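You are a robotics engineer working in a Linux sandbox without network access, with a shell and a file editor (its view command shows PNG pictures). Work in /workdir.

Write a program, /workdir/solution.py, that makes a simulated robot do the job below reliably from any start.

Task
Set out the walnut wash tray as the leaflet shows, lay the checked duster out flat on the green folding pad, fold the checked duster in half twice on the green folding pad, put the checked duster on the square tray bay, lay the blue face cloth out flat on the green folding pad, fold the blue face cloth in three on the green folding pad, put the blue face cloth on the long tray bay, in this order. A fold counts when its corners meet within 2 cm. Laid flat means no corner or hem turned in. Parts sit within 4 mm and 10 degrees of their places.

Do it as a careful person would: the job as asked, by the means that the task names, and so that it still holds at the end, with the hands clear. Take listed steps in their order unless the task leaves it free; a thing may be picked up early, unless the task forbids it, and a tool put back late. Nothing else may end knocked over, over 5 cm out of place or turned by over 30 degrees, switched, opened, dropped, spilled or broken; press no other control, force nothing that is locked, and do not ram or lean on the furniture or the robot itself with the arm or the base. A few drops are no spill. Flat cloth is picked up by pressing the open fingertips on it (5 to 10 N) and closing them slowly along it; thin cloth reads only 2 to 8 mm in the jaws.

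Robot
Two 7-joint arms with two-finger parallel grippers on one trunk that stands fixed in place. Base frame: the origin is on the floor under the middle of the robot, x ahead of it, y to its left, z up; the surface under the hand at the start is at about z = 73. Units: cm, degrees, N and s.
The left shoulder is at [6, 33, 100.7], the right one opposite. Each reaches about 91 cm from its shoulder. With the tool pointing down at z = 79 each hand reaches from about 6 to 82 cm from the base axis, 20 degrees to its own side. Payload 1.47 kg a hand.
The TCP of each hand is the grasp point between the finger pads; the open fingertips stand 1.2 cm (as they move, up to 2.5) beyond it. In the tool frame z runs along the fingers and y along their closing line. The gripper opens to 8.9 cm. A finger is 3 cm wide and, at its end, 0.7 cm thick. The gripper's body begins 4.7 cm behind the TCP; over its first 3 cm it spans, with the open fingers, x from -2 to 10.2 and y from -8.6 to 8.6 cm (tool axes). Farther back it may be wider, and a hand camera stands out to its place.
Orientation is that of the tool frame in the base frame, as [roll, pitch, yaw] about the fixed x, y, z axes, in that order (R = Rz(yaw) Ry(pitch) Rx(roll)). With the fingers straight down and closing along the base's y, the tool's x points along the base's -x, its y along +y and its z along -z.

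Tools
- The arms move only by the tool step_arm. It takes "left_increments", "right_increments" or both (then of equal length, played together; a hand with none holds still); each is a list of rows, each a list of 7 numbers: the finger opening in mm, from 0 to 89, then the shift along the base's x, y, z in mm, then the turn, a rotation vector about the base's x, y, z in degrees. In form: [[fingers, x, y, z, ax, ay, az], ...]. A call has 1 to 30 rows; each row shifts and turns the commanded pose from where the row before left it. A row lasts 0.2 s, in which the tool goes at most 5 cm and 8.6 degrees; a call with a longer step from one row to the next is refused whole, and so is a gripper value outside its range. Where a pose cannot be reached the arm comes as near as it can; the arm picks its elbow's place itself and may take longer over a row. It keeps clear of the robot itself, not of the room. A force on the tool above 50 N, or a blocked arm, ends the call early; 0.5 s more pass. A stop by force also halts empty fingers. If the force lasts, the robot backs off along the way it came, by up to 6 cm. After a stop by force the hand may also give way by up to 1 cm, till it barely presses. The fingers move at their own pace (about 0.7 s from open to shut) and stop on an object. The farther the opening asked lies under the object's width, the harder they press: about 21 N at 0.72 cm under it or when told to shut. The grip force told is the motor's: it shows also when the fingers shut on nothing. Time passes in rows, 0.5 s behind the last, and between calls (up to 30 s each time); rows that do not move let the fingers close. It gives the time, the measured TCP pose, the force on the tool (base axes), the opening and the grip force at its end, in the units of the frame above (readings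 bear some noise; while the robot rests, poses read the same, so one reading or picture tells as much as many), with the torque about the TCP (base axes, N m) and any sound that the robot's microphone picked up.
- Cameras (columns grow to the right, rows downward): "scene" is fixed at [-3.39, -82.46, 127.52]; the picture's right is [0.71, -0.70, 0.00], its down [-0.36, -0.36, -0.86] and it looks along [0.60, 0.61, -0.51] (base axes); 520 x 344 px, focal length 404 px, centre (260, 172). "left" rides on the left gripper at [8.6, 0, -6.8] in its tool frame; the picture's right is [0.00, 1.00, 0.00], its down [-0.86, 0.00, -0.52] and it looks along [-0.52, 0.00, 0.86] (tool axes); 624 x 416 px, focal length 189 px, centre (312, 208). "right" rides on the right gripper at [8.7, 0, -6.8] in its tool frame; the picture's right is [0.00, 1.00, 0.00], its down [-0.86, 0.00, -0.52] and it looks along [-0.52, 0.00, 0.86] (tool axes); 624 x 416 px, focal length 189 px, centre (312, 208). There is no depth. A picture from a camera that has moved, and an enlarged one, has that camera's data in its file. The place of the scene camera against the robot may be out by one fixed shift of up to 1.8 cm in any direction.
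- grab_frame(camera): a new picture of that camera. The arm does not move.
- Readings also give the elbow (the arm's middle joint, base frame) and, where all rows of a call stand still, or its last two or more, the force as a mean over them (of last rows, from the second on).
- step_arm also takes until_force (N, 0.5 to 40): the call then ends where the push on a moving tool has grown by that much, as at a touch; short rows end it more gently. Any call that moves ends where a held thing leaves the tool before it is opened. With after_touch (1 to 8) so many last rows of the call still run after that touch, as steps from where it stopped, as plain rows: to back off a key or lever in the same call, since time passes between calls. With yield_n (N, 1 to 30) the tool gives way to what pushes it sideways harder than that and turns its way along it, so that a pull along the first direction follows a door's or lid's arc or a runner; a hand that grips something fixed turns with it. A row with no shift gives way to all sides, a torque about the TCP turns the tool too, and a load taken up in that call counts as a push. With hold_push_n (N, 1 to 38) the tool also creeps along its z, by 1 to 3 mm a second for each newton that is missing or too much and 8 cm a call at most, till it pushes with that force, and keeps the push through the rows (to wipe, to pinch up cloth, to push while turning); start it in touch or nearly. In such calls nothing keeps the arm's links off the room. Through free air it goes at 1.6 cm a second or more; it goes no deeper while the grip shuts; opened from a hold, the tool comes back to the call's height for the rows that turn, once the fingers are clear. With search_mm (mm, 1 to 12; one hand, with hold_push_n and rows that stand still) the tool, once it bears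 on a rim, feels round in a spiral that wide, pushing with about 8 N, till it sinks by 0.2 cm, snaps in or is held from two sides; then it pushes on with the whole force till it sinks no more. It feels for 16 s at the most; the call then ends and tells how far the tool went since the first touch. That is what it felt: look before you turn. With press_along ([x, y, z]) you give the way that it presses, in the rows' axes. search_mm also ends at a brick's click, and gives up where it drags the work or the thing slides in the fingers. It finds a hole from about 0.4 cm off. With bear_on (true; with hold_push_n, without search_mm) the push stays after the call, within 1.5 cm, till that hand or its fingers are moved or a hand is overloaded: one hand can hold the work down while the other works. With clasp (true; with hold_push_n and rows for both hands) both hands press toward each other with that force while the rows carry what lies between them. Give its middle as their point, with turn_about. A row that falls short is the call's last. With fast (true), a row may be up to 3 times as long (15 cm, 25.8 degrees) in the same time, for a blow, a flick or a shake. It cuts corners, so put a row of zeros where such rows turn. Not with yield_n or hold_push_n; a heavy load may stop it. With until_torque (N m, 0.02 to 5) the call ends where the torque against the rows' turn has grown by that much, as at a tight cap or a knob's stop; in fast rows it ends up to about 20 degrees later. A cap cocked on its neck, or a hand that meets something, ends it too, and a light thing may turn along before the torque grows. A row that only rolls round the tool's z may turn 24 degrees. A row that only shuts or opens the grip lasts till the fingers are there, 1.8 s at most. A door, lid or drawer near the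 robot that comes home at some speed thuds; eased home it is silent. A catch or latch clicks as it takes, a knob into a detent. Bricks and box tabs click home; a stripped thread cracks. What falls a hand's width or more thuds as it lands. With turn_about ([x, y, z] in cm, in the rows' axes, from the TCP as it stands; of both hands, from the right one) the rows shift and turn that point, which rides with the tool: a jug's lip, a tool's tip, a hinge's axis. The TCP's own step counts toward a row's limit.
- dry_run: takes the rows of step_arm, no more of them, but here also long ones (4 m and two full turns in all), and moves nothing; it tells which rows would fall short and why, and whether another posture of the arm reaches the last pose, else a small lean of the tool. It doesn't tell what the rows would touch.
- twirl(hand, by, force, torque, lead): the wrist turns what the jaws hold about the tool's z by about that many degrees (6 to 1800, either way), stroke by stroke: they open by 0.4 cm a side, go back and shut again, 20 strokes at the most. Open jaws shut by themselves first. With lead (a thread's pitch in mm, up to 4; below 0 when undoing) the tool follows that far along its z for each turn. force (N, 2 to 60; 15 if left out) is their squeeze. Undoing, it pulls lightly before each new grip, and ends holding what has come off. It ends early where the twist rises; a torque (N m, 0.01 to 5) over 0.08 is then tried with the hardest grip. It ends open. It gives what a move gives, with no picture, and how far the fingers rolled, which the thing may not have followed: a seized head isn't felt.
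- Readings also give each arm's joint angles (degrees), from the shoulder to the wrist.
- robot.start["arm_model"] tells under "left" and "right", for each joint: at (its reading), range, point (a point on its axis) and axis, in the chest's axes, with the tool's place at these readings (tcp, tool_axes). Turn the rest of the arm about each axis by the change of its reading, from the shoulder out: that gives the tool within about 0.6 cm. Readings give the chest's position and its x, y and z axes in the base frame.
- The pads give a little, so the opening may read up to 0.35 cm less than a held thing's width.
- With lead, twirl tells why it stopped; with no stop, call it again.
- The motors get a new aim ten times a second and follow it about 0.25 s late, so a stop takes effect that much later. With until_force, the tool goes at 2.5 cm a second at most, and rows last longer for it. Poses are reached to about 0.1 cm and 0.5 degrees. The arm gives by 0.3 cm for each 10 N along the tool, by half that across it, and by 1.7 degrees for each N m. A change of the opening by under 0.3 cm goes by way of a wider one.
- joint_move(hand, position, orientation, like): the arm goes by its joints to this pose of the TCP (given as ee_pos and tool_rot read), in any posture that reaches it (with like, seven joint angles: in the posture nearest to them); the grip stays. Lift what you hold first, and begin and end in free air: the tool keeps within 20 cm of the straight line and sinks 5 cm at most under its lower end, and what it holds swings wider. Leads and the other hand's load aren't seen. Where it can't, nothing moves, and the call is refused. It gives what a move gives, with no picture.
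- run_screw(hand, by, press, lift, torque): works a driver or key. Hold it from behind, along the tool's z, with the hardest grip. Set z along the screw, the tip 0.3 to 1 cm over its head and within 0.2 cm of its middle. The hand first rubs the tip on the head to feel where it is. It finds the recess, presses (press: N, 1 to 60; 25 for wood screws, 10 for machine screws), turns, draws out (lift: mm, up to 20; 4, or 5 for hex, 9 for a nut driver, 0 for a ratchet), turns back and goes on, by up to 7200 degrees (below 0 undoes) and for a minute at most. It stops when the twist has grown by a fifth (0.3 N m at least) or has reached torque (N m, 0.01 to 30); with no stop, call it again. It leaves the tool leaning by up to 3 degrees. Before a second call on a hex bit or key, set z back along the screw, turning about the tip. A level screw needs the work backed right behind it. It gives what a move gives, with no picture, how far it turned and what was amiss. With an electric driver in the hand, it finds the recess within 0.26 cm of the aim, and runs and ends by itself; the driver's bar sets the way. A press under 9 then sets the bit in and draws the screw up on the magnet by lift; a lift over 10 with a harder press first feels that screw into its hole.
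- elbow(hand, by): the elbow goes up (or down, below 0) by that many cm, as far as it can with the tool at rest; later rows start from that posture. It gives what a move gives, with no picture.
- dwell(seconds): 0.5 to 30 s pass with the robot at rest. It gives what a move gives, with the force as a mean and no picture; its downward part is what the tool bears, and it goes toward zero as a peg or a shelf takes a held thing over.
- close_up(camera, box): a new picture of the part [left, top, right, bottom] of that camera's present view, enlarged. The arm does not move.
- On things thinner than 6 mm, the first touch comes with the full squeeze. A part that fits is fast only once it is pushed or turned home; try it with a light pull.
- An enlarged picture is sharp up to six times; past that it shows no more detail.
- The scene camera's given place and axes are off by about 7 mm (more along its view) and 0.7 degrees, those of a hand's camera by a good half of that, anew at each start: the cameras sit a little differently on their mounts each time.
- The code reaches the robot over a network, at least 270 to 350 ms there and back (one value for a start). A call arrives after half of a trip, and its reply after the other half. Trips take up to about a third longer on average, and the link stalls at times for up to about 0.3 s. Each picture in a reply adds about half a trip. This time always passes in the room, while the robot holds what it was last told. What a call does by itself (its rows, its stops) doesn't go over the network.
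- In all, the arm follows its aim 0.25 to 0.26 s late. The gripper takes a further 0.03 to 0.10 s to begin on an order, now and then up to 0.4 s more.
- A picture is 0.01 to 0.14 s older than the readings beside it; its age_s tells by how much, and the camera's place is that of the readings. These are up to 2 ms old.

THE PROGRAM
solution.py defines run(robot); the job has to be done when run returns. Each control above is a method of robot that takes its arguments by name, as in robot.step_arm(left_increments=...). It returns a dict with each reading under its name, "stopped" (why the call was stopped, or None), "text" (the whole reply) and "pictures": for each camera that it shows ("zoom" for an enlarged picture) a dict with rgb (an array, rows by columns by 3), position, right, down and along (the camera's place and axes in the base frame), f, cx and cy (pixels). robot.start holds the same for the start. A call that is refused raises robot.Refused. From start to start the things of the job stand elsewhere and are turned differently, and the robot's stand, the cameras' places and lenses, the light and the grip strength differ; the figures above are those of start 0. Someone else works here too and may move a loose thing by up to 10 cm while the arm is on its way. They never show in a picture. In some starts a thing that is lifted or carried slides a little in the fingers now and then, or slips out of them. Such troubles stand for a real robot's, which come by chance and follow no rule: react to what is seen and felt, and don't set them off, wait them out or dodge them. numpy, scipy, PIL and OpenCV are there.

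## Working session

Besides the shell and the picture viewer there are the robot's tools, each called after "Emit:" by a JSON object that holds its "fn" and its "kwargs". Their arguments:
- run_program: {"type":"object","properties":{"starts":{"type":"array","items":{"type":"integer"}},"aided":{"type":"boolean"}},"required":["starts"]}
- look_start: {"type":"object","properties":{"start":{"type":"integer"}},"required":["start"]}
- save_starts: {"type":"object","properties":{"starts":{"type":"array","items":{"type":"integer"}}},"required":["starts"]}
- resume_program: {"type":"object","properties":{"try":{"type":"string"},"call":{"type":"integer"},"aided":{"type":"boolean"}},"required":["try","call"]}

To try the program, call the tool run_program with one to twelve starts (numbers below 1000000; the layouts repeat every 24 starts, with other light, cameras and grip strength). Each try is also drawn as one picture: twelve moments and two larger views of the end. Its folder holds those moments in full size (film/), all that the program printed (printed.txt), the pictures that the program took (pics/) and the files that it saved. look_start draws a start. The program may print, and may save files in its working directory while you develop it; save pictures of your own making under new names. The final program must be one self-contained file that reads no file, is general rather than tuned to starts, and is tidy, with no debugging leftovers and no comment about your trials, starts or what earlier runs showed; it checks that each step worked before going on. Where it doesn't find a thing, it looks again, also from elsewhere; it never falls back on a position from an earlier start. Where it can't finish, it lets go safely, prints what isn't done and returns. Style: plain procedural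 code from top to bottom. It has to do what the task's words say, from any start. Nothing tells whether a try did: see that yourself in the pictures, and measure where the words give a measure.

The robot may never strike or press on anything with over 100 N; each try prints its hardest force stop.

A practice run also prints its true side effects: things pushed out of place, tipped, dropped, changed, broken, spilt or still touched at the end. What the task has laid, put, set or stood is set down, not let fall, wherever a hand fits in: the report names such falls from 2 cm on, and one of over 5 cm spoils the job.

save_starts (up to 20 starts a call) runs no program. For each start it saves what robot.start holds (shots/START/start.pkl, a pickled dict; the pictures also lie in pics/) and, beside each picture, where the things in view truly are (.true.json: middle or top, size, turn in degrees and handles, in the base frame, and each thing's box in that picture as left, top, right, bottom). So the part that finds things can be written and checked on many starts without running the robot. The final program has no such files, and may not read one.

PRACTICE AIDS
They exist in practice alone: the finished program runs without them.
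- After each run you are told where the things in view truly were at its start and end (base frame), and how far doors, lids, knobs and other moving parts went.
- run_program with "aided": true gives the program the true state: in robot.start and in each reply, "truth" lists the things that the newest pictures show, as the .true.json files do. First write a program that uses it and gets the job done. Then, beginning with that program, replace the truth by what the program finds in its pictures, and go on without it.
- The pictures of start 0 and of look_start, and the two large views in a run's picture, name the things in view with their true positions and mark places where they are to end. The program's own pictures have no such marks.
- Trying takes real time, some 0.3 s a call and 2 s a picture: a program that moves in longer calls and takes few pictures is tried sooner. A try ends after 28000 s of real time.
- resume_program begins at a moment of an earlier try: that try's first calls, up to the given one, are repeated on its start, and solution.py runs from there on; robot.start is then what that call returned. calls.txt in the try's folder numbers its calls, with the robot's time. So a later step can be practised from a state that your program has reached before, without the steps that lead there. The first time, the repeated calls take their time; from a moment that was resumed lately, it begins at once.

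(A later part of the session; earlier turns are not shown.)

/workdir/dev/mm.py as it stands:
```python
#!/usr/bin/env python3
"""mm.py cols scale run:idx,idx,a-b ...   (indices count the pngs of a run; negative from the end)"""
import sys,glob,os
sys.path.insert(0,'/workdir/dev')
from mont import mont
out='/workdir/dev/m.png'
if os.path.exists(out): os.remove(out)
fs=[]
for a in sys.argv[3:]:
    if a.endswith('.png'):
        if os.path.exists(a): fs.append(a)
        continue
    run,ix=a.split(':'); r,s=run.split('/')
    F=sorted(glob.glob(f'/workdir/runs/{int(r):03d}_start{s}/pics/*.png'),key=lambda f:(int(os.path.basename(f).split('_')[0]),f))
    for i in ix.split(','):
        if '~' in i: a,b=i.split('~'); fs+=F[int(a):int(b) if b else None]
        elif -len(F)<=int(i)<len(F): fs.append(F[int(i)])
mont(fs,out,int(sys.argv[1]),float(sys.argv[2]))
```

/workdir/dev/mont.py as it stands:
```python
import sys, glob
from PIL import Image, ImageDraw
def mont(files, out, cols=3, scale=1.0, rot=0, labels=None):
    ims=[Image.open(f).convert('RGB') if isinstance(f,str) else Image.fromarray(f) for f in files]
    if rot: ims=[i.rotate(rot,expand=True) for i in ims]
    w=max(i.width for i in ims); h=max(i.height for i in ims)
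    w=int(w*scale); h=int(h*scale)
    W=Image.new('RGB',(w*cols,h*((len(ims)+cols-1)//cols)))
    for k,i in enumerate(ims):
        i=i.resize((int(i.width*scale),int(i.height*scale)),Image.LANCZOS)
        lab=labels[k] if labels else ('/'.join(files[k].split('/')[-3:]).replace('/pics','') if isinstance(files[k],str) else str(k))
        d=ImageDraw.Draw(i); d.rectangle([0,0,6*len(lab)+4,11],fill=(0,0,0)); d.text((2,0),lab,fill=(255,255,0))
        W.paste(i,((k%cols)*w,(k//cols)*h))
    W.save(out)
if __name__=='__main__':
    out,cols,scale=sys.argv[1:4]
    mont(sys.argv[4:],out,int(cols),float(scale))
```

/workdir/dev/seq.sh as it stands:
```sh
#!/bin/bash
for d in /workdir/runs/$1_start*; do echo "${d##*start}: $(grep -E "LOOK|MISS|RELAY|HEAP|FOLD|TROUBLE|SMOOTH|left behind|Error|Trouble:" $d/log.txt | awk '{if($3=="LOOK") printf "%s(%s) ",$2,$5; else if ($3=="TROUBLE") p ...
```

Emit:
{"fn": "run_program", "kwargs": {"starts": [1,4,10,6,12,16,9,2,3,11,15,13], "aided": true}}

```text
start 1: the program ran to its end; ended at 795 s after 296 calls; force stops 0; side effects: none; picture: runs/019_start1/film.png
truly, at the start (base frame, cm): white soap dish middle [74.7, 0.9, 74.2], turned -101.0 degrees; lilac guest soap middle [73.0, 21.9, 74.2], turned 25.0 degrees; teal tooth mug middle [76.5, -12.9, 77.2], turned -168.0 degrees; green shampoo bottle middle [70.5, -25.4, 76.6], turned -102.0 degrees; orange shower gel bottle middle [70.1, -36.2, 76.6], turned 90.0 degrees; pink lotion bottle middle [80.8, -29.3, 76.6], turned 148.0 degrees; checked duster middle [46.2, 28.5, 75.0]; green folding pad top [50.5, -1.5, 73.3], turned 90.0 degrees; square tray bay top [44.3, -31.2, 73.6], turned 90.0 degrees; blue face cloth middle [62.8, 29.7, 75.2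]; long tray bay top [50.5, -46.6, 73.6], turned 90.0 degrees; walnut wash tray middle [50.5, -37.5, 73.9], turned -90.0 degrees
truly, at the end (base frame, cm): white soap dish middle [74.7, 0.9, 74.2], turned -101.0 degrees; lilac guest soap middle [73.0, 21.9, 74.2], turned 25.0 degrees; teal tooth mug middle [76.5, -12.9, 77.2], turned -168.0 degrees; green shampoo bottle middle [70.5, -25.4, 76.6], turned -102.0 degrees; orange shower gel bottle middle [70.1, -36.2, 76.6], turned 90.0 degrees; pink lotion bottle middle [80.8, -29.3, 76.6], turned 148.0 degrees; checked duster middle [44.1, -30.3, 74.1]; green folding pad top [50.5, -1.5, 73.3], turned 90.0 degrees; square tray bay top [44.3, -31.2, 73.6], turned 90.0 degrees; blue face cloth middle [51.3, -47.8, 74.6]; long tray bay top [50.5, -46.6, 73.6], turned 90.0 degrees; walnut wash tray middle [50.5, -37.5, 73.9], turned -90.0 degrees

start 4: the program ran to its end; ended at 855 s after 304 calls; force stops 0; side effects: none; picture: runs/019_start4/film.png
truly, at the start (base frame, cm): white soap dish middle [68.6, 9.7, 74.2], turned 95.0 degrees; lilac guest soap middle [70.3, -6.7, 74.2], turned 148.0 degrees; teal tooth mug middle [71.3, -29.8, 77.2], turned 175.0 degrees; green shampoo bottle middle [67.8, -20.2, 76.6], turned -129.0 degrees; orange shower gel bottle middle [67.0, -39.1, 76.6], turned -18.0 degrees; pink lotion bottle middle [73.1, 1.2, 76.6], turned 86.0 degrees; checked duster middle [40.0, 30.1, 75.2]; green folding pad top [45.5, -1.5, 73.3], turned 90.0 degrees; square tray bay top [39.3, -31.2, 73.6], turned 90.0 degrees; blue face cloth middle [65.7, 31.2, 74.9]; long tray bay top [45.5, -46.6, 73.6], turned 90.0 degrees; walnut wash tray middle [45.5, -37.5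, 73.9], turned -90.0 degrees
truly, at the end (base frame, cm): white soap dish middle [68.6, 9.7, 74.2], turned 95.0 degrees; lilac guest soap middle [66.7, -6.9, 74.2], turned 137.0 degrees; teal tooth mug middle [71.3, -29.8, 77.2], turned 175.0 degrees; green shampoo bottle middle [67.8, -20.2, 76.6], turned -129.0 degrees; orange shower gel bottle middle [67.0, -39.1, 76.6], turned -18.0 degrees; pink lotion bottle middle [73.1, 1.2, 76.6], turned 86.0 degrees; checked duster middle [38.7, -29.0, 74.4]; green folding pad top [45.5, -1.5, 73.3], turned 90.0 degrees; square tray bay top [39.3, -31.2, 73.6], turned 90.0 degrees; blue face cloth middle [45.4, -47.7, 74.2]; long tray bay top [45.5, -46.6, 73.6], turned 90.0 degrees; walnut wash tray middle [45.5, -37.5, 73.9], turned -90.0 degrees

start 10: the program ran to its end; ended at 617 s after 226 calls; force stops 0; side effects: none; picture: runs/019_start10/film.png
truly, at the start (base frame, cm): white soap dish middle [69.2, 15.5, 74.2], turned -91.0 degrees; lilac guest soap middle [68.0, 28.4, 74.2], turned -153.0 degrees; teal tooth mug middle [68.7, 5.6, 77.2], turned -169.0 degrees; green shampoo bottle middle [65.4, -18.7, 76.6], turned -118.0 degrees; orange shower gel bottle middle [67.2, -8.0, 76.6], turned 25.0 degrees; pink lotion bottle middle [71.5, -22.2, 76.6], turned 118.0 degrees; checked duster middle [33.9, 35.1, 75.4]; green folding pad top [45.5, 8.5, 73.3], turned 90.0 degrees; square tray bay top [39.3, -21.2, 73.6], turned 90.0 degrees; blue face cloth middle [57.3, 44.7, 75.0]; long tray bay top [45.5, -36.6, 73.6], turned 90.0 degrees; walnut wash tray middle [45.5, -27.5, 73.9], turned -90.0 degrees; wash tray leaflet middle [85.9, 3.7, 86.3], turned -88.0 degrees
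truly, at the end (base frame, cm): white soap dish middle [69.2, 15.5, 74.2], turned -91.0 degrees; lilac guest soap middle [68.0, 28.4, 74.2], turned -153.0 degrees; teal tooth mug middle [68.7, 5.6, 77.2], turned -169.0 degrees; green shampoo bottle middle [65.4, -18.7, 76.6], turned -118.0 degrees; orange shower gel bottle middle [67.2, -8.0, 76.6], turned 25.0 degrees; pink lotion bottle middle [71.5, -22.2, 76.6], turned 118.0 degrees; checked duster middle [39.0, -18.4, 74.4]; green folding pad top [45.5, 8.5, 73.3], turned 90.0 degrees; square tray bay top [39.3, -21.2, 73.6], turned 90.0 degrees; blue face cloth middle [45.5, -36.2, 74.4]; long tray bay top [45.5, -36.6, 73.6], turned 90.0 degrees; walnut wash tray middle [45.5, -27.5, 73.9], turned -90.0 degrees

start 6: the program ran to its end; ended at 515 s after 189 calls; force stops 0; side effects: none; picture: runs/019_start6/film.png
truly, at the start (base frame, cm): white soap dish middle [64.3, -10.0, 74.2], turned 43.0 degrees; lilac guest soap middle [64.3, 14.9, 74.2], turned 59.0 degrees; teal tooth mug middle [70.3, -34.8, 77.2], turned 148.0 degrees; green shampoo bottle middle [59.6, -46.0, 76.6], turned 169.0 degrees; orange shower gel bottle middle [62.0, -34.5, 76.6], turned -148.0 degrees; pink lotion bottle middle [63.5, -25.3, 76.6], turned -48.0 degrees; checked duster middle [28.4, 24.2, 75.0]; green folding pad top [40.5, -6.5, 73.3], turned 90.0 degrees; square tray bay top [34.3, -36.2, 73.6], turned 90.0 degrees; blue face cloth middle [51.2, 27.5, 75.4]; long tray bay top [40.5, -51.6, 73.6], turned 90.0 degrees; walnut wash tray middle [40.5, -42.5, 73.9], turned -90.0 degrees
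truly, at the end (base frame, cm): white soap dish middle [64.3, -10.0, 74.2], turned 43.0 degrees; lilac guest soap middle [64.3, 14.9, 74.2], turned 59.0 degrees; teal tooth mug middle [70.3, -34.8, 77.2], turned 148.0 degrees; green shampoo bottle middle [59.6, -46.0, 76.6], turned 169.0 degrees; orange shower gel bottle middle [62.0, -34.5, 76.6], turned -148.0 degrees; pink lotion bottle middle [63.5, -25.3, 76.6], turned -48.0 degrees; checked duster middle [34.6, -37.0, 74.1]; green folding pad top [40.5, -6.5, 73.3], turned 90.0 degrees; square tray bay top [34.3, -36.2, 73.6], turned 90.0 degrees; blue face cloth middle [38.8, -52.6, 74.7]; long tray bay top [40.5, -51.6, 73.6], turned 90.0 degrees; walnut wash tray middle [40.5, -42.5, 73.9], turned -90.0 degrees

start 12: the program ran to its end; ended at 581 s after 212 calls; force stops 0; side effects: none; picture: runs/019_start12/film.png
truly, at the start (base frame, cm): white soap dish middle [76.2, 3.2, 74.2], turned -67.0 degrees; lilac guest soap middle [76.2, 17.0, 74.2], turned 43.0 degrees; teal tooth mug middle [77.1, -10.6, 77.2], turned 40.0 degrees; green shampoo bottle middle [73.1, -41.7, 76.6], turned 14.0 degrees; orange shower gel bottle middle [75.4, -25.6, 76.6], turned -162.0 degrees; pink lotion bottle middle [70.1, -5.6, 76.6], turned 92.0 degrees; checked duster middle [36.3, 26.4, 74.4]; green folding pad top [50.5, -1.5, 73.3], turned 90.0 degrees; square tray bay top [44.3, -31.2, 73.6], turned 90.0 degrees; blue face cloth middle [60.4, 28.7, 75.2]; long tray bay top [50.5, -46.6, 73.6], turned 90.0 degrees; walnut wash tray middle [50.5, -37.5, 73.9], turned -90.0 degrees; wash tray leaflet middle [92.9, -5.0, 86.3], turned -90.0 degrees
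truly, at the end (base frame, cm): white soap dish middle [76.2, 3.2, 74.2], turned -67.0 degrees; lilac guest soap middle [76.2, 17.0, 74.2], turned 43.0 degrees; teal tooth mug middle [77.1, -10.6, 77.2], turned 40.0 degrees; green shampoo bottle middle [73.1, -41.7, 76.6], turned 14.0 degrees; orange shower gel bottle middle [75.4, -25.6, 76.6], turned -162.0 degrees; pink lotion bottle middle [70.1, -5.6, 76.6], turned 92.0 degrees; checked duster middle [44.9, -30.5, 74.4]; green folding pad top [50.5, -1.5, 73.3], turned 90.0 degrees; square tray bay top [44.3, -31.2, 73.6], turned 90.0 degrees; blue face cloth middle [50.1, -47.9, 74.5]; long tray bay top [50.5, -46.6, 73.6], turned 90.0 degrees; walnut wash tray middle [50.5, -37.5, 73.9], turned -90.0 degrees

start 16: the program ran to its end; ended at 564 s after 203 calls; force stops 0; side effects: none; picture: runs/019_start16/film.png
truly, at the start (base frame, cm): white soap dish middle [68.4, 10.1, 74.2], turned 90.0 degrees; lilac guest soap middle [60.2, 11.5, 74.2], turned -99.0 degrees; teal tooth mug middle [61.2, -1.8, 77.2], turned 90.0 degrees; green shampoo bottle middle [63.3, 22.8, 76.6], turned 120.0 degrees; orange shower gel bottle middle [68.1, -3.9, 76.6], turned -165.0 degrees; pink lotion bottle middle [61.7, -23.9, 76.6], turned -76.0 degrees; checked duster middle [37.4, 40.0, 74.7]; green folding pad top [40.5, 8.5, 73.3], turned 90.0 degrees; square tray bay top [34.3, -21.2, 73.6], turned 90.0 degrees; blue face cloth middle [53.7, 42.4, 74.8]; long tray bay top [40.5, -36.6, 73.6], turned 90.0 degrees; walnut wash tray middle [40.5, -27.5, 73.9], turned -90.0 degrees; wash tray leaflet middle [82.9, 5.0, 86.3], turned -90.0 degrees
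truly, at the end (base frame, cm): white soap dish middle [68.4, 10.1, 74.2], turned 90.0 degrees; lilac guest soap middle [60.2, 11.5, 74.2], turned -99.0 degrees; teal tooth mug middle [66.2, -0.2, 77.2], turned 93.0 degrees; green shampoo bottle middle [63.6, 22.8, 76.6], turned 122.0 degrees; orange shower gel bottle middle [68.2, -4.0, 76.6], turned -166.0 degrees; pink lotion bottle middle [61.7, -23.9, 76.6], turned -76.0 degrees; checked duster middle [33.4, -22.8, 74.9]; green folding pad top [40.5, 8.5, 73.3], turned 90.0 degrees; square tray bay top [34.3, -21.2, 73.6], turned 90.0 degrees; blue face cloth middle [39.9, -36.7, 74.1]; long tray bay top [40.5, -36.6, 73.6], turned 90.0 degrees; walnut wash tray middle [40.5, -27.5, 73.9], turned -90.0 degrees

start 9: the program ran to its end; ended at 753 s after 263 calls; force stops 0; side effects: none; picture: runs/019_start9/film.png
truly, at the start (base frame, cm): white soap dish middle [64.0, -3.2, 74.2], turned -88.0 degrees; lilac guest soap middle [65.4, 14.7, 74.2], turned -119.0 degrees; teal tooth mug middle [64.0, -14.0, 77.2], turned -90.0 degrees; green shampoo bottle middle [64.8, -28.9, 76.6], turned 1.0 degrees; orange shower gel bottle middle [60.8, -21.3, 76.6], turned -75.0 degrees; pink lotion bottle middle [65.4, -41.3, 76.6], turned 48.0 degrees; checked duster middle [34.4, 17.6, 74.7]; green folding pad top [40.5, -6.5, 73.3], turned 90.0 degrees; square tray bay top [34.3, -36.2, 73.6], turned 90.0 degrees; blue face cloth middle [53.5, 23.2, 75.2]; long tray bay top [40.5, -51.6, 73.6], turned 90.0 degrees; walnut wash tray middle [40.5, -42.5, 73.9], turned -90.0 degrees; wash tray leaflet middle [82.4, -9.2, 86.3], turned -93.0 degrees
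truly, at the end (base frame, cm): white soap dish middle [64.0, -3.2, 74.2], turned -88.0 degrees; lilac guest soap middle [65.4, 14.7, 74.2], turned -119.0 degrees; teal tooth mug middle [64.9, -13.5, 77.2], turned -81.0 degrees; green shampoo bottle middle [66.1, -32.5, 74.5], turned 28.0 degrees; orange shower gel bottle middle [63.4, -23.4, 74.5], turned -143.0 degrees; pink lotion bottle middle [65.4, -41.3, 76.6], turned 48.0 degrees; checked duster middle [35.7, -34.1, 74.5]; green folding pad top [40.5, -6.5, 73.3], turned 90.0 degrees; square tray bay top [34.3, -36.2, 73.6], turned 90.0 degrees; blue face cloth middle [39.0, -51.6, 74.2]; long tray bay top [40.5, -51.6, 73.6], turned 90.0 degrees; walnut wash tray middle [40.5, -42.5, 73.9], turned -90.0 degrees

start 2: the program ran to its end; ended at 656 s after 238 calls; force stops 0; side effects: none; picture: runs/019_start2/film.png
truly, at the start (base frame, cm): white soap dish middle [68.3, 12.1, 74.2], turned -98.0 degrees; lilac guest soap middle [62.5, 27.7, 74.2], turned 56.0 degrees; teal tooth mug middle [66.5, -12.3, 77.2], turned -39.0 degrees; green shampoo bottle middle [65.5, -20.2, 76.6], turned -61.0 degrees; orange shower gel bottle middle [61.4, -5.0, 76.6], turned 177.0 degrees; pink lotion bottle middle [65.6, 3.7, 76.6], turned 81.0 degrees; checked duster middle [27.2, 39.6, 75.0]; green folding pad top [40.5, 8.5, 73.3], turned 90.0 degrees; square tray bay top [34.3, -21.2, 73.6], turned 90.0 degrees; blue face cloth middle [45.9, 36.1, 74.8]; long tray bay top [40.5, -36.6, 73.6], turned 90.0 degrees; walnut wash tray middle [40.5, -27.5, 73.9], turned -90.0 degrees
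truly, at the end (base frame, cm): white soap dish middle [68.3, 12.1, 74.2], turned -98.0 degrees; lilac guest soap middle [62.5, 27.7, 74.2], turned 56.0 degrees; teal tooth mug middle [66.5, -12.3, 77.2], turned -39.0 degrees; green shampoo bottle middle [65.5, -20.2, 76.6], turned -61.0 degrees; orange shower gel bottle middle [62.5, -5.5, 76.6], turned 172.0 degrees; pink lotion bottle middle [65.6, 3.7, 76.6], turned 81.0 degrees; checked duster middle [35.6, -18.8, 74.5]; green folding pad top [40.5, 8.5, 73.3], turned 90.0 degrees; square tray bay top [34.3, -21.2, 73.6], turned 90.0 degrees; blue face cloth middle [40.5, -35.7, 74.3]; long tray bay top [40.5, -36.6, 73.6], turned 90.0 degrees; walnut wash tray middle [40.5, -27.5, 73.9], turned -90.0 degrees

start 3: the program ran to its end; ended at 657 s after 236 calls; force stops 0; side effects: none; picture: runs/019_start3/film.png
truly, at the start (base frame, cm): white soap dish middle [71.1, -2.7, 74.2], turned -87.0 degrees; lilac guest soap middle [70.3, 11.3, 74.2], turned 56.0 degrees; teal tooth mug middle [68.9, -14.0, 77.2], turned -161.0 degrees; green shampoo bottle middle [69.6, -42.3, 76.6], turned -92.0 degrees; orange shower gel bottle middle [70.7, -26.9, 76.6], turned 104.0 degrees; pink lotion bottle middle [75.4, -37.0, 76.6], turned -172.0 degrees; checked duster middle [35.9, 15.7, 75.4]; green folding pad top [45.5, -6.5, 73.3], turned 90.0 degrees; square tray bay top [39.3, -36.2, 73.6], turned 90.0 degrees; blue face cloth middle [58.1, 25.9, 75.0]; long tray bay top [45.5, -51.6, 73.6], turned 90.0 degrees; walnut wash tray middle [45.5, -42.5, 73.9], turned -90.0 degrees
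truly, at the end (base frame, cm): white soap dish middle [71.1, -2.7, 74.2], turned -87.0 degrees; lilac guest soap middle [70.3, 11.3, 74.2], turned 56.0 degrees; teal tooth mug middle [68.9, -14.0, 77.2], turned -161.0 degrees; green shampoo bottle middle [69.6, -42.3, 76.6], turned -92.0 degrees; orange shower gel bottle middle [70.7, -26.9, 76.6], turned 104.0 degrees; pink lotion bottle middle [75.4, -37.0, 76.6], turned -172.0 degrees; checked duster middle [41.1, -34.9, 74.6]; green folding pad top [45.5, -6.5, 73.3], turned 90.0 degrees; square tray bay top [39.3, -36.2, 73.6], turned 90.0 degrees; blue face cloth middle [44.5, -52.2, 74.3]; long tray bay top [45.5, -51.6, 73.6], turned 90.0 degrees; walnut wash tray middle [45.5, -42.5, 73.9], turned -90.0 degrees

start 11: the program ran to its end; ended at 807 s after 288 calls; force stops 0; side effects: none; picture: runs/019_start11/film.png
truly, at the start (base frame, cm): white soap dish middle [65.4, 15.7, 74.2], turned 30.0 degrees; lilac guest soap middle [64.9, 26.6, 74.2], turned -21.0 degrees; teal tooth mug middle [68.0, 0.2, 77.2], turned 16.0 degrees; green shampoo bottle middle [63.5, -16.7, 76.6], turned -123.0 degrees; orange shower gel bottle middle [67.6, -27.8, 76.6], turned 117.0 degrees; pink lotion bottle middle [66.9, -8.4, 76.6], turned 116.0 degrees; checked duster middle [36.3, 31.1, 75.1]; green folding pad top [40.5, 8.5, 73.3], turned 90.0 degrees; square tray bay top [34.3, -21.2, 73.6], turned 90.0 degrees; blue face cloth middle [57.1, 39.1, 75.1]; long tray bay top [40.5, -36.6, 73.6], turned 90.0 degrees; walnut wash tray middle [40.5, -27.5, 73.9], turned -90.0 degrees
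truly, at the end (base frame, cm): white soap dish middle [65.4, 15.7, 74.2], turned 30.0 degrees; lilac guest soap middle [64.9, 26.6, 74.2], turned -21.0 degrees; teal tooth mug middle [68.0, 0.2, 77.2], turned 16.0 degrees; green shampoo bottle middle [63.5, -16.7, 76.6], turned -123.0 degrees; orange shower gel bottle middle [67.6, -27.8, 76.6], turned 117.0 degrees; pink lotion bottle middle [66.9, -8.4, 76.6], turned 116.0 degrees; checked duster middle [37.7, -20.2, 74.7]; green folding pad top [40.5, 8.5, 73.3], turned 90.0 degrees; square tray bay top [34.2, -21.2, 73.6], turned 90.0 degrees; blue face cloth middle [40.2, -36.6, 74.2]; long tray bay top [40.5, -36.6, 73.6], turned 90.0 degrees; walnut wash tray middle [40.5, -27.5, 73.9], turned -90.0 degrees

start 15: the program ran to its end; ended at 694 s after 251 calls; force stops 0; side effects: none; picture: runs/019_start15/film.png
truly, at the start (base frame, cm): white soap dish middle [74.0, 14.0, 74.2], turned -99.0 degrees; lilac guest soap middle [74.9, 30.2, 74.2], turned -43.0 degrees; teal tooth mug middle [72.7, 2.6, 77.2], turned -93.0 degrees; green shampoo bottle middle [70.3, -13.8, 76.6], turned -130.0 degrees; orange shower gel bottle middle [69.8, -5.9, 76.6], turned -35.0 degrees; pink lotion bottle middle [77.5, -11.1, 76.6], turned 18.0 degrees; checked duster middle [34.3, 34.3, 72.8]; green folding pad top [50.5, 8.5, 73.3], turned 90.0 degrees; square tray bay top [44.3, -21.2, 73.6], turned 90.0 degrees; blue face cloth middle [59.0, 43.8, 75.1]; long tray bay top [50.5, -36.6, 73.6], turned 90.0 degrees; walnut wash tray middle [50.5, -27.5, 73.9], turned -90.0 degrees
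truly, at the end (base frame, cm): white soap dish middle [74.0, 14.0, 74.2], turned -99.0 degrees; lilac guest soap middle [74.9, 30.2, 74.2], turned -43.0 degrees; teal tooth mug middle [74.0, 6.7, 75.7], turned -96.0 degrees; green shampoo bottle middle [70.3, -13.8, 76.6], turned -130.0 degrees; orange shower gel bottle middle [73.0, -7.5, 74.5], turned 81.0 degrees; pink lotion bottle middle [77.5, -11.1, 76.6], turned 18.0 degrees; checked duster middle [43.9, -21.9, 74.2]; green folding pad top [50.5, 8.5, 73.3], turned 90.0 degrees; square tray bay top [44.2, -21.2, 73.6], turned 90.0 degrees; blue face cloth middle [50.3, -35.6, 74.3]; long tray bay top [50.5, -36.6, 73.6], turned 90.0 degrees; walnut wash tray middle [50.5, -27.5, 73.9], turned -90.0 degrees

start 13: the program ran to its end; ended at 671 s after 262 calls; force stops 0; side effects: wash towel is still touched; picture: runs/019_start13/film.png
truly, at the start (base frame, cm): white soap dish middle [76.6, 3.3, 74.2], turned -87.0 degrees; lilac guest soap middle [81.2, 22.6, 74.2], turned 16.0 degrees; teal tooth mug middle [73.5, -8.8, 77.2], turned -159.0 degrees; green shampoo bottle middle [70.9, -20.0, 76.6], turned 19.0 degrees; orange shower gel bottle middle [72.8, -41.6, 76.6], turned -152.0 degrees; pink lotion bottle middle [75.5, -27.1, 76.6], turned -10.0 degrees; checked duster middle [36.3, 26.9, 74.6]; green folding pad top [50.5, -1.5, 73.3], turned 90.0 degrees; square tray bay top [44.3, -31.2, 73.6], turned 90.0 degrees; blue face cloth middle [63.4, 23.8, 74.9]; long tray bay top [50.5, -46.6, 73.6], turned 90.0 degrees; walnut wash tray middle [50.5, -37.5, 73.9], turned -90.0 degrees
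truly, at the end (base frame, cm): white soap dish middle [76.6, 3.3, 74.2], turned -87.0 degrees; lilac guest soap middle [81.2, 22.6, 74.2], turned 16.0 degrees; teal tooth mug middle [73.5, -8.8, 77.2], turned -159.0 degrees; green shampoo bottle middle [70.9, -20.0, 76.6], turned 19.0 degrees; orange shower gel bottle middle [72.8, -41.6, 76.6], turned -152.0 degrees; pink lotion bottle middle [75.5, -27.1, 76.6], turned -10.0 degrees; checked duster middle [45.4, -31.7, 74.3]; green folding pad top [50.5, -1.5, 73.3], turned 90.0 degrees; square tray bay top [44.3, -31.2, 73.6], turned 90.0 degrees; blue face cloth middle [51.6, 9.2, 82.0]; long tray bay top [50.5, -46.6, 73.6], turned 90.0 degrees; wash tray leaflet middle [92.6, -6.0, 86.3], turned -89.0 degrees
```

```bash
cd /workdir; sed -i 's/LOOK|MISS|RELAY/BLUE|LOOK|MISS|RELAY/; s/cut -c1-600/cut -c1-900/' dev/seq.sh; bash dev/seq.sh 019; grep -h -E "TROUBLE|short" runs/019_*/log.txt | cut -c1-330
```

```text
1: #13(164) H M #21(672) Sd #22(756) F #28(196) #32(203) B #33(130) H T<lowest point of the> #37(159) H #48(486) R M M M T<cloth was not caught> #49(269) H #57(277) H #68(525) F #69(211) #74(201) 
10: #13(164) #14(161) H #23(491) R #24(701) Sd #25(761) Sd #26(752) V M M #27(724) F #34(197) #38(239) B #39(139) H #50(556) Sd #51(629) F #52(253) #57(227) 
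11: #13(167) H #21(628) V #22(707) Sd T<in row 14 (left> #23(751) Sd #24(770) R T<hem was not caught> #25(727) V M M M T<cloth was not caught> #26(186) H #34(692) Sd #35(772) F #36(395) lb=0.2 #40(257) #44(234) B #45(138) H T<lowest point of the> #49(169) H #57(540) V #58(512) R #59(587) Sd #60(621) F #61(250) #66(229) 
12: #13(146) #14(161) H #22(669) Sd #23(770) F #24(394) #30(189) #34(200) B #35(154) H #43(472) R #44(506) V #45(610) Sd #46(615) Sd #47(624) F #48(261) #53(234) 
13: #13(165) #14(172) H #22(613) V #23(739) Sd #24(774) Sd #25(773) R M M T<hem was not caught> #26(740) V #27(763) F M #28(395) lb=0.02 #32(207) #36(198) B #37(150) H T<corner was caught > #47(175) H #55(521) V M #56(600) Sd #57(607) F T<left hand did not> !!<run_path>.Trouble: stopped in row 2 (left hand): the arm was blocked; the commanded pose is now the measured one
15: #13(150) #14(165) H #22(658) R #23(676) Sd #24(742) Sd #25(736) V #26(762) Sd #27(775) Sd #28(779) F #29(379) lb=0.0 #33(185) #37(199) B #38(134) H #52(413) R #53(529) V #54(607) F #55(238) #60(216) 
16: #13(324) H M #21(718) Sd #22(766) F #23(382) #29(165) #33(177) B #34(144) H #45(509) V #46(614) Sd #47(630) F #48(235) #53(214) 
2: #13(162) #14(154) H #22(688) Sd #23(716) V M M #24(708) Sd #25(773) F #26(387) #31(213) #35(247) B #36(160) H T<lowest point of the> #43(186) H #54(557) Sd #55(633) F #56(255) #61(226) 
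3: #13(187) #14(170) H M #22(631) R M #23(731) Sd #24(777) F #25(395) #30(247) #31(246) #35(258) B #36(134) H #44(578) Sd #45(579) R #46(589) Sd #47(600) V #48(603) Sd #49(596) F M #50(226) #55(219) 
4: #13(152) H M #23(675) Sd #24(741) Sd #25(764) V #26(738) Sd #27(728) R M M M T<cloth was not caught> #28(314) H #39(686) F #45(198) #49(247) B #50(183) H #58(428) V #59(569) Sd #60(614) Sd #61(625) R #62(579) Sd #63(633) F #64(265) #69(255) 
6: #13(179) #14(180) H #22(660) Sd T<in row 19 (right> #23(763) F #30(202) #34(193) B #35(136) H #46(559) Sd #47(618) Sd #48(627) F #49(257) #54(231) 
9: #13(192) H #21(647) R #22(692) Sd T<right hand did not> #23(753) Sd #24(760) V #25(697) Sd #26(745) #27(743) Sd #28(769) F #29(384) #33(245) #34(244) #38(248) B #39(147) H #47(404) R #48(430) V #49(589) Sd #50(614) Sd #51(474) R #52(579) Sd #53(627) F #54(239) #59(225) 
303s #36 TROUBLE the lowest point of the cloth is not clear
463s #48 TROUBLE the cloth was not caught
742s #71 short of the bay 0.0 [15.06, -55.98]
762s #72 early row 12 (row 12: the arm would meet the other arm; short by 1.3 cm and 0.0 degrees)
764s #72 early row 1 (row 1: the arm would meet the other arm; short by 2.0 cm and 0.0 degrees)
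767s #72 early row 1 (row 1: the arm would meet the other arm; short by 1.1 cm and 0.0 degrees)
575s #54 short of the bay 0.0 [15.01, -7.98]
200s #22 TROUBLE stopped in row 14 (left hand): the arm was blocked; the commanded pose is now the measured one
237s #24 TROUBLE the hem was not caught
271s #25 TROUBLE the cloth was not caught
530s #48 TROUBLE the lowest point of the cloth is not clear
768s #63 short of the bay 0.0 [14.99, -6.02]
539s #50 short of the bay 0.0 [14.99, -52.0]
238s #25 early row 2 (row 2: the arm would meet the other arm; short by 1.3 cm and 0.0 degrees)
245s #25 early row 2 (row 2: the arm would meet the other arm; short by 1.2 cm and 0.0 degrees)
255s #25 TROUBLE the hem was not caught
464s #46 TROUBLE no corner was caught
655s #57 early row 8 (row 8: joint 1 at its end (1 is at the shoulder); short by 1.5 cm and 3.0 degrees)
656s #57 early row 1 (row 1: joint 1 at its end (1 is at the shoulder); short by 1.0 cm and 8.0 degrees)
658s #57 early row 1 (row 1: joint 1 at its end (1 is at the shoulder); short by 0.8 cm and 6.0 degrees)
659s #57 early row 1 (row 1: joint 1 at its end (1 is at the shoulder); short by 0.9 cm and 6.0 degrees)
660s #57 early row 1 (row 1: joint 1 at its end (1 is at the shoulder); short by 1.3 cm and 8.0 degrees)
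661s #57 early row 1 (row 1: joint 1 at its end (1 is at the shoulder); short by 1.1 cm and 7.0 degrees)
661s #57 short left [59.13, 13.35, 76.31, 188.1, 3.76, -39.82, 0.0] [59.26, 12.52, 77.19] [188.02, 2.79, -31.11] [7.7, 32.3, 6.6, 111.5, 48.1, 36.0, -18.6]
661s #57 TROUBLE the left hand did not get there  end, ahead)|    ~~~~~~~~~~^^^^^^^^^^^^^^^^^^|  File "solution.py", line 1544, in lay_crease|    move({**down, 'step': 1})|    ~~~~^^^^^^^^^^^^^^^^^^^^^|  File "solution.py", line 238, in move|    raise Trouble('the %s hand did not get there' % h)|<run_path>.Trouble: the left hand
662s #57 early row 1 (row 1: joint 1 at its end (1 is at the shoulder); short by 1.1 cm and 7.0 degrees)
663s #57 early row 1 (row 1: joint 1 at its end (1 is at the shoulder); short by 2.1 cm and 7.0 degrees)
664s #57 early row 1 (row 1: joint 1 at its end (1 is at the shoulder); short by 3.0 cm and 7.0 degrees)
665s #57 early row 1 (row 1: joint 1 at its end (1 is at the shoulder); short by 3.7 cm and 7.0 degrees)
666s #57 early row 1 (row 1: joint 1 at its end (1 is at the shoulder); short by 4.0 cm and 5.0 degrees)
668s #57 early row 1 (row 1: joint 1 at its end (1 is at the shoulder); short by 5.0 cm and 5.0 degrees)
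669s #57 early row 1 (row 1: joint 1 at its end (1 is at the shoulder); short by 4.6 cm and 5.0 degrees)
670s #57 early row 1 (row 1: joint 1 at its end (1 is at the shoulder); short by 4.5 cm and 5.0 degrees)
632s #54 early row 13 (row 13: the arm would meet the other arm; short by 0.8 cm and 4.0 degrees)
647s #57 short of the bay 0.0 [15.0, -12.01]
665s #58 early row 7 (row 7: the arm would meet the other arm; short by 1.2 cm and 0.0 degrees)
667s #58 early row 1 (row 1: the arm would meet the other arm; short by 1.9 cm and 0.0 degrees)
669s #58 early row 1 (row 1: the arm would meet the other arm; short by 1.1 cm and 0.0 degrees)
670s #58 early row 1 (row 1: the arm would meet the other arm; short by 2.2 cm and 0.0 degrees)
523s #50 short of the bay 0.0 [15.0, -6.0]
418s #42 TROUBLE the lowest point of the cloth is not clear
617s #58 short of the bay 0.0 [15.01, -3.97]
613s #52 short of the bay 2.4 [14.87, -54.04]
318s #27 TROUBLE the cloth was not caught
811s #66 short of the bay 0.0 [15.07, -37.97]
171s #22 TROUBLE stopped in row 19 (right hand): the arm was blocked; the commanded pose is now the measured one
473s #51 short of the bay 0.9 [15.12, -49.96]
212s #22 short right [30.03, -16.84, 84.48, 90.0, 0.0, 0.0, 0.0] [28.6, -18.13, 83.58] [89.48, -1.41, -1.49] [-18.9, -42.2, 57.5, 161.9, 42.9, 55.2, 91.6]
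212s #22 TROUBLE the right hand did not get there
711s #56 short of the bay 0.9 [15.14, -51.96]
```

```bash
cd /workdir && python3 dev/mm.py 6 0.42 019/1:21~32 019/4:38~49 019/10:26~38 019/6:22~34
```

```text
(no output)
```

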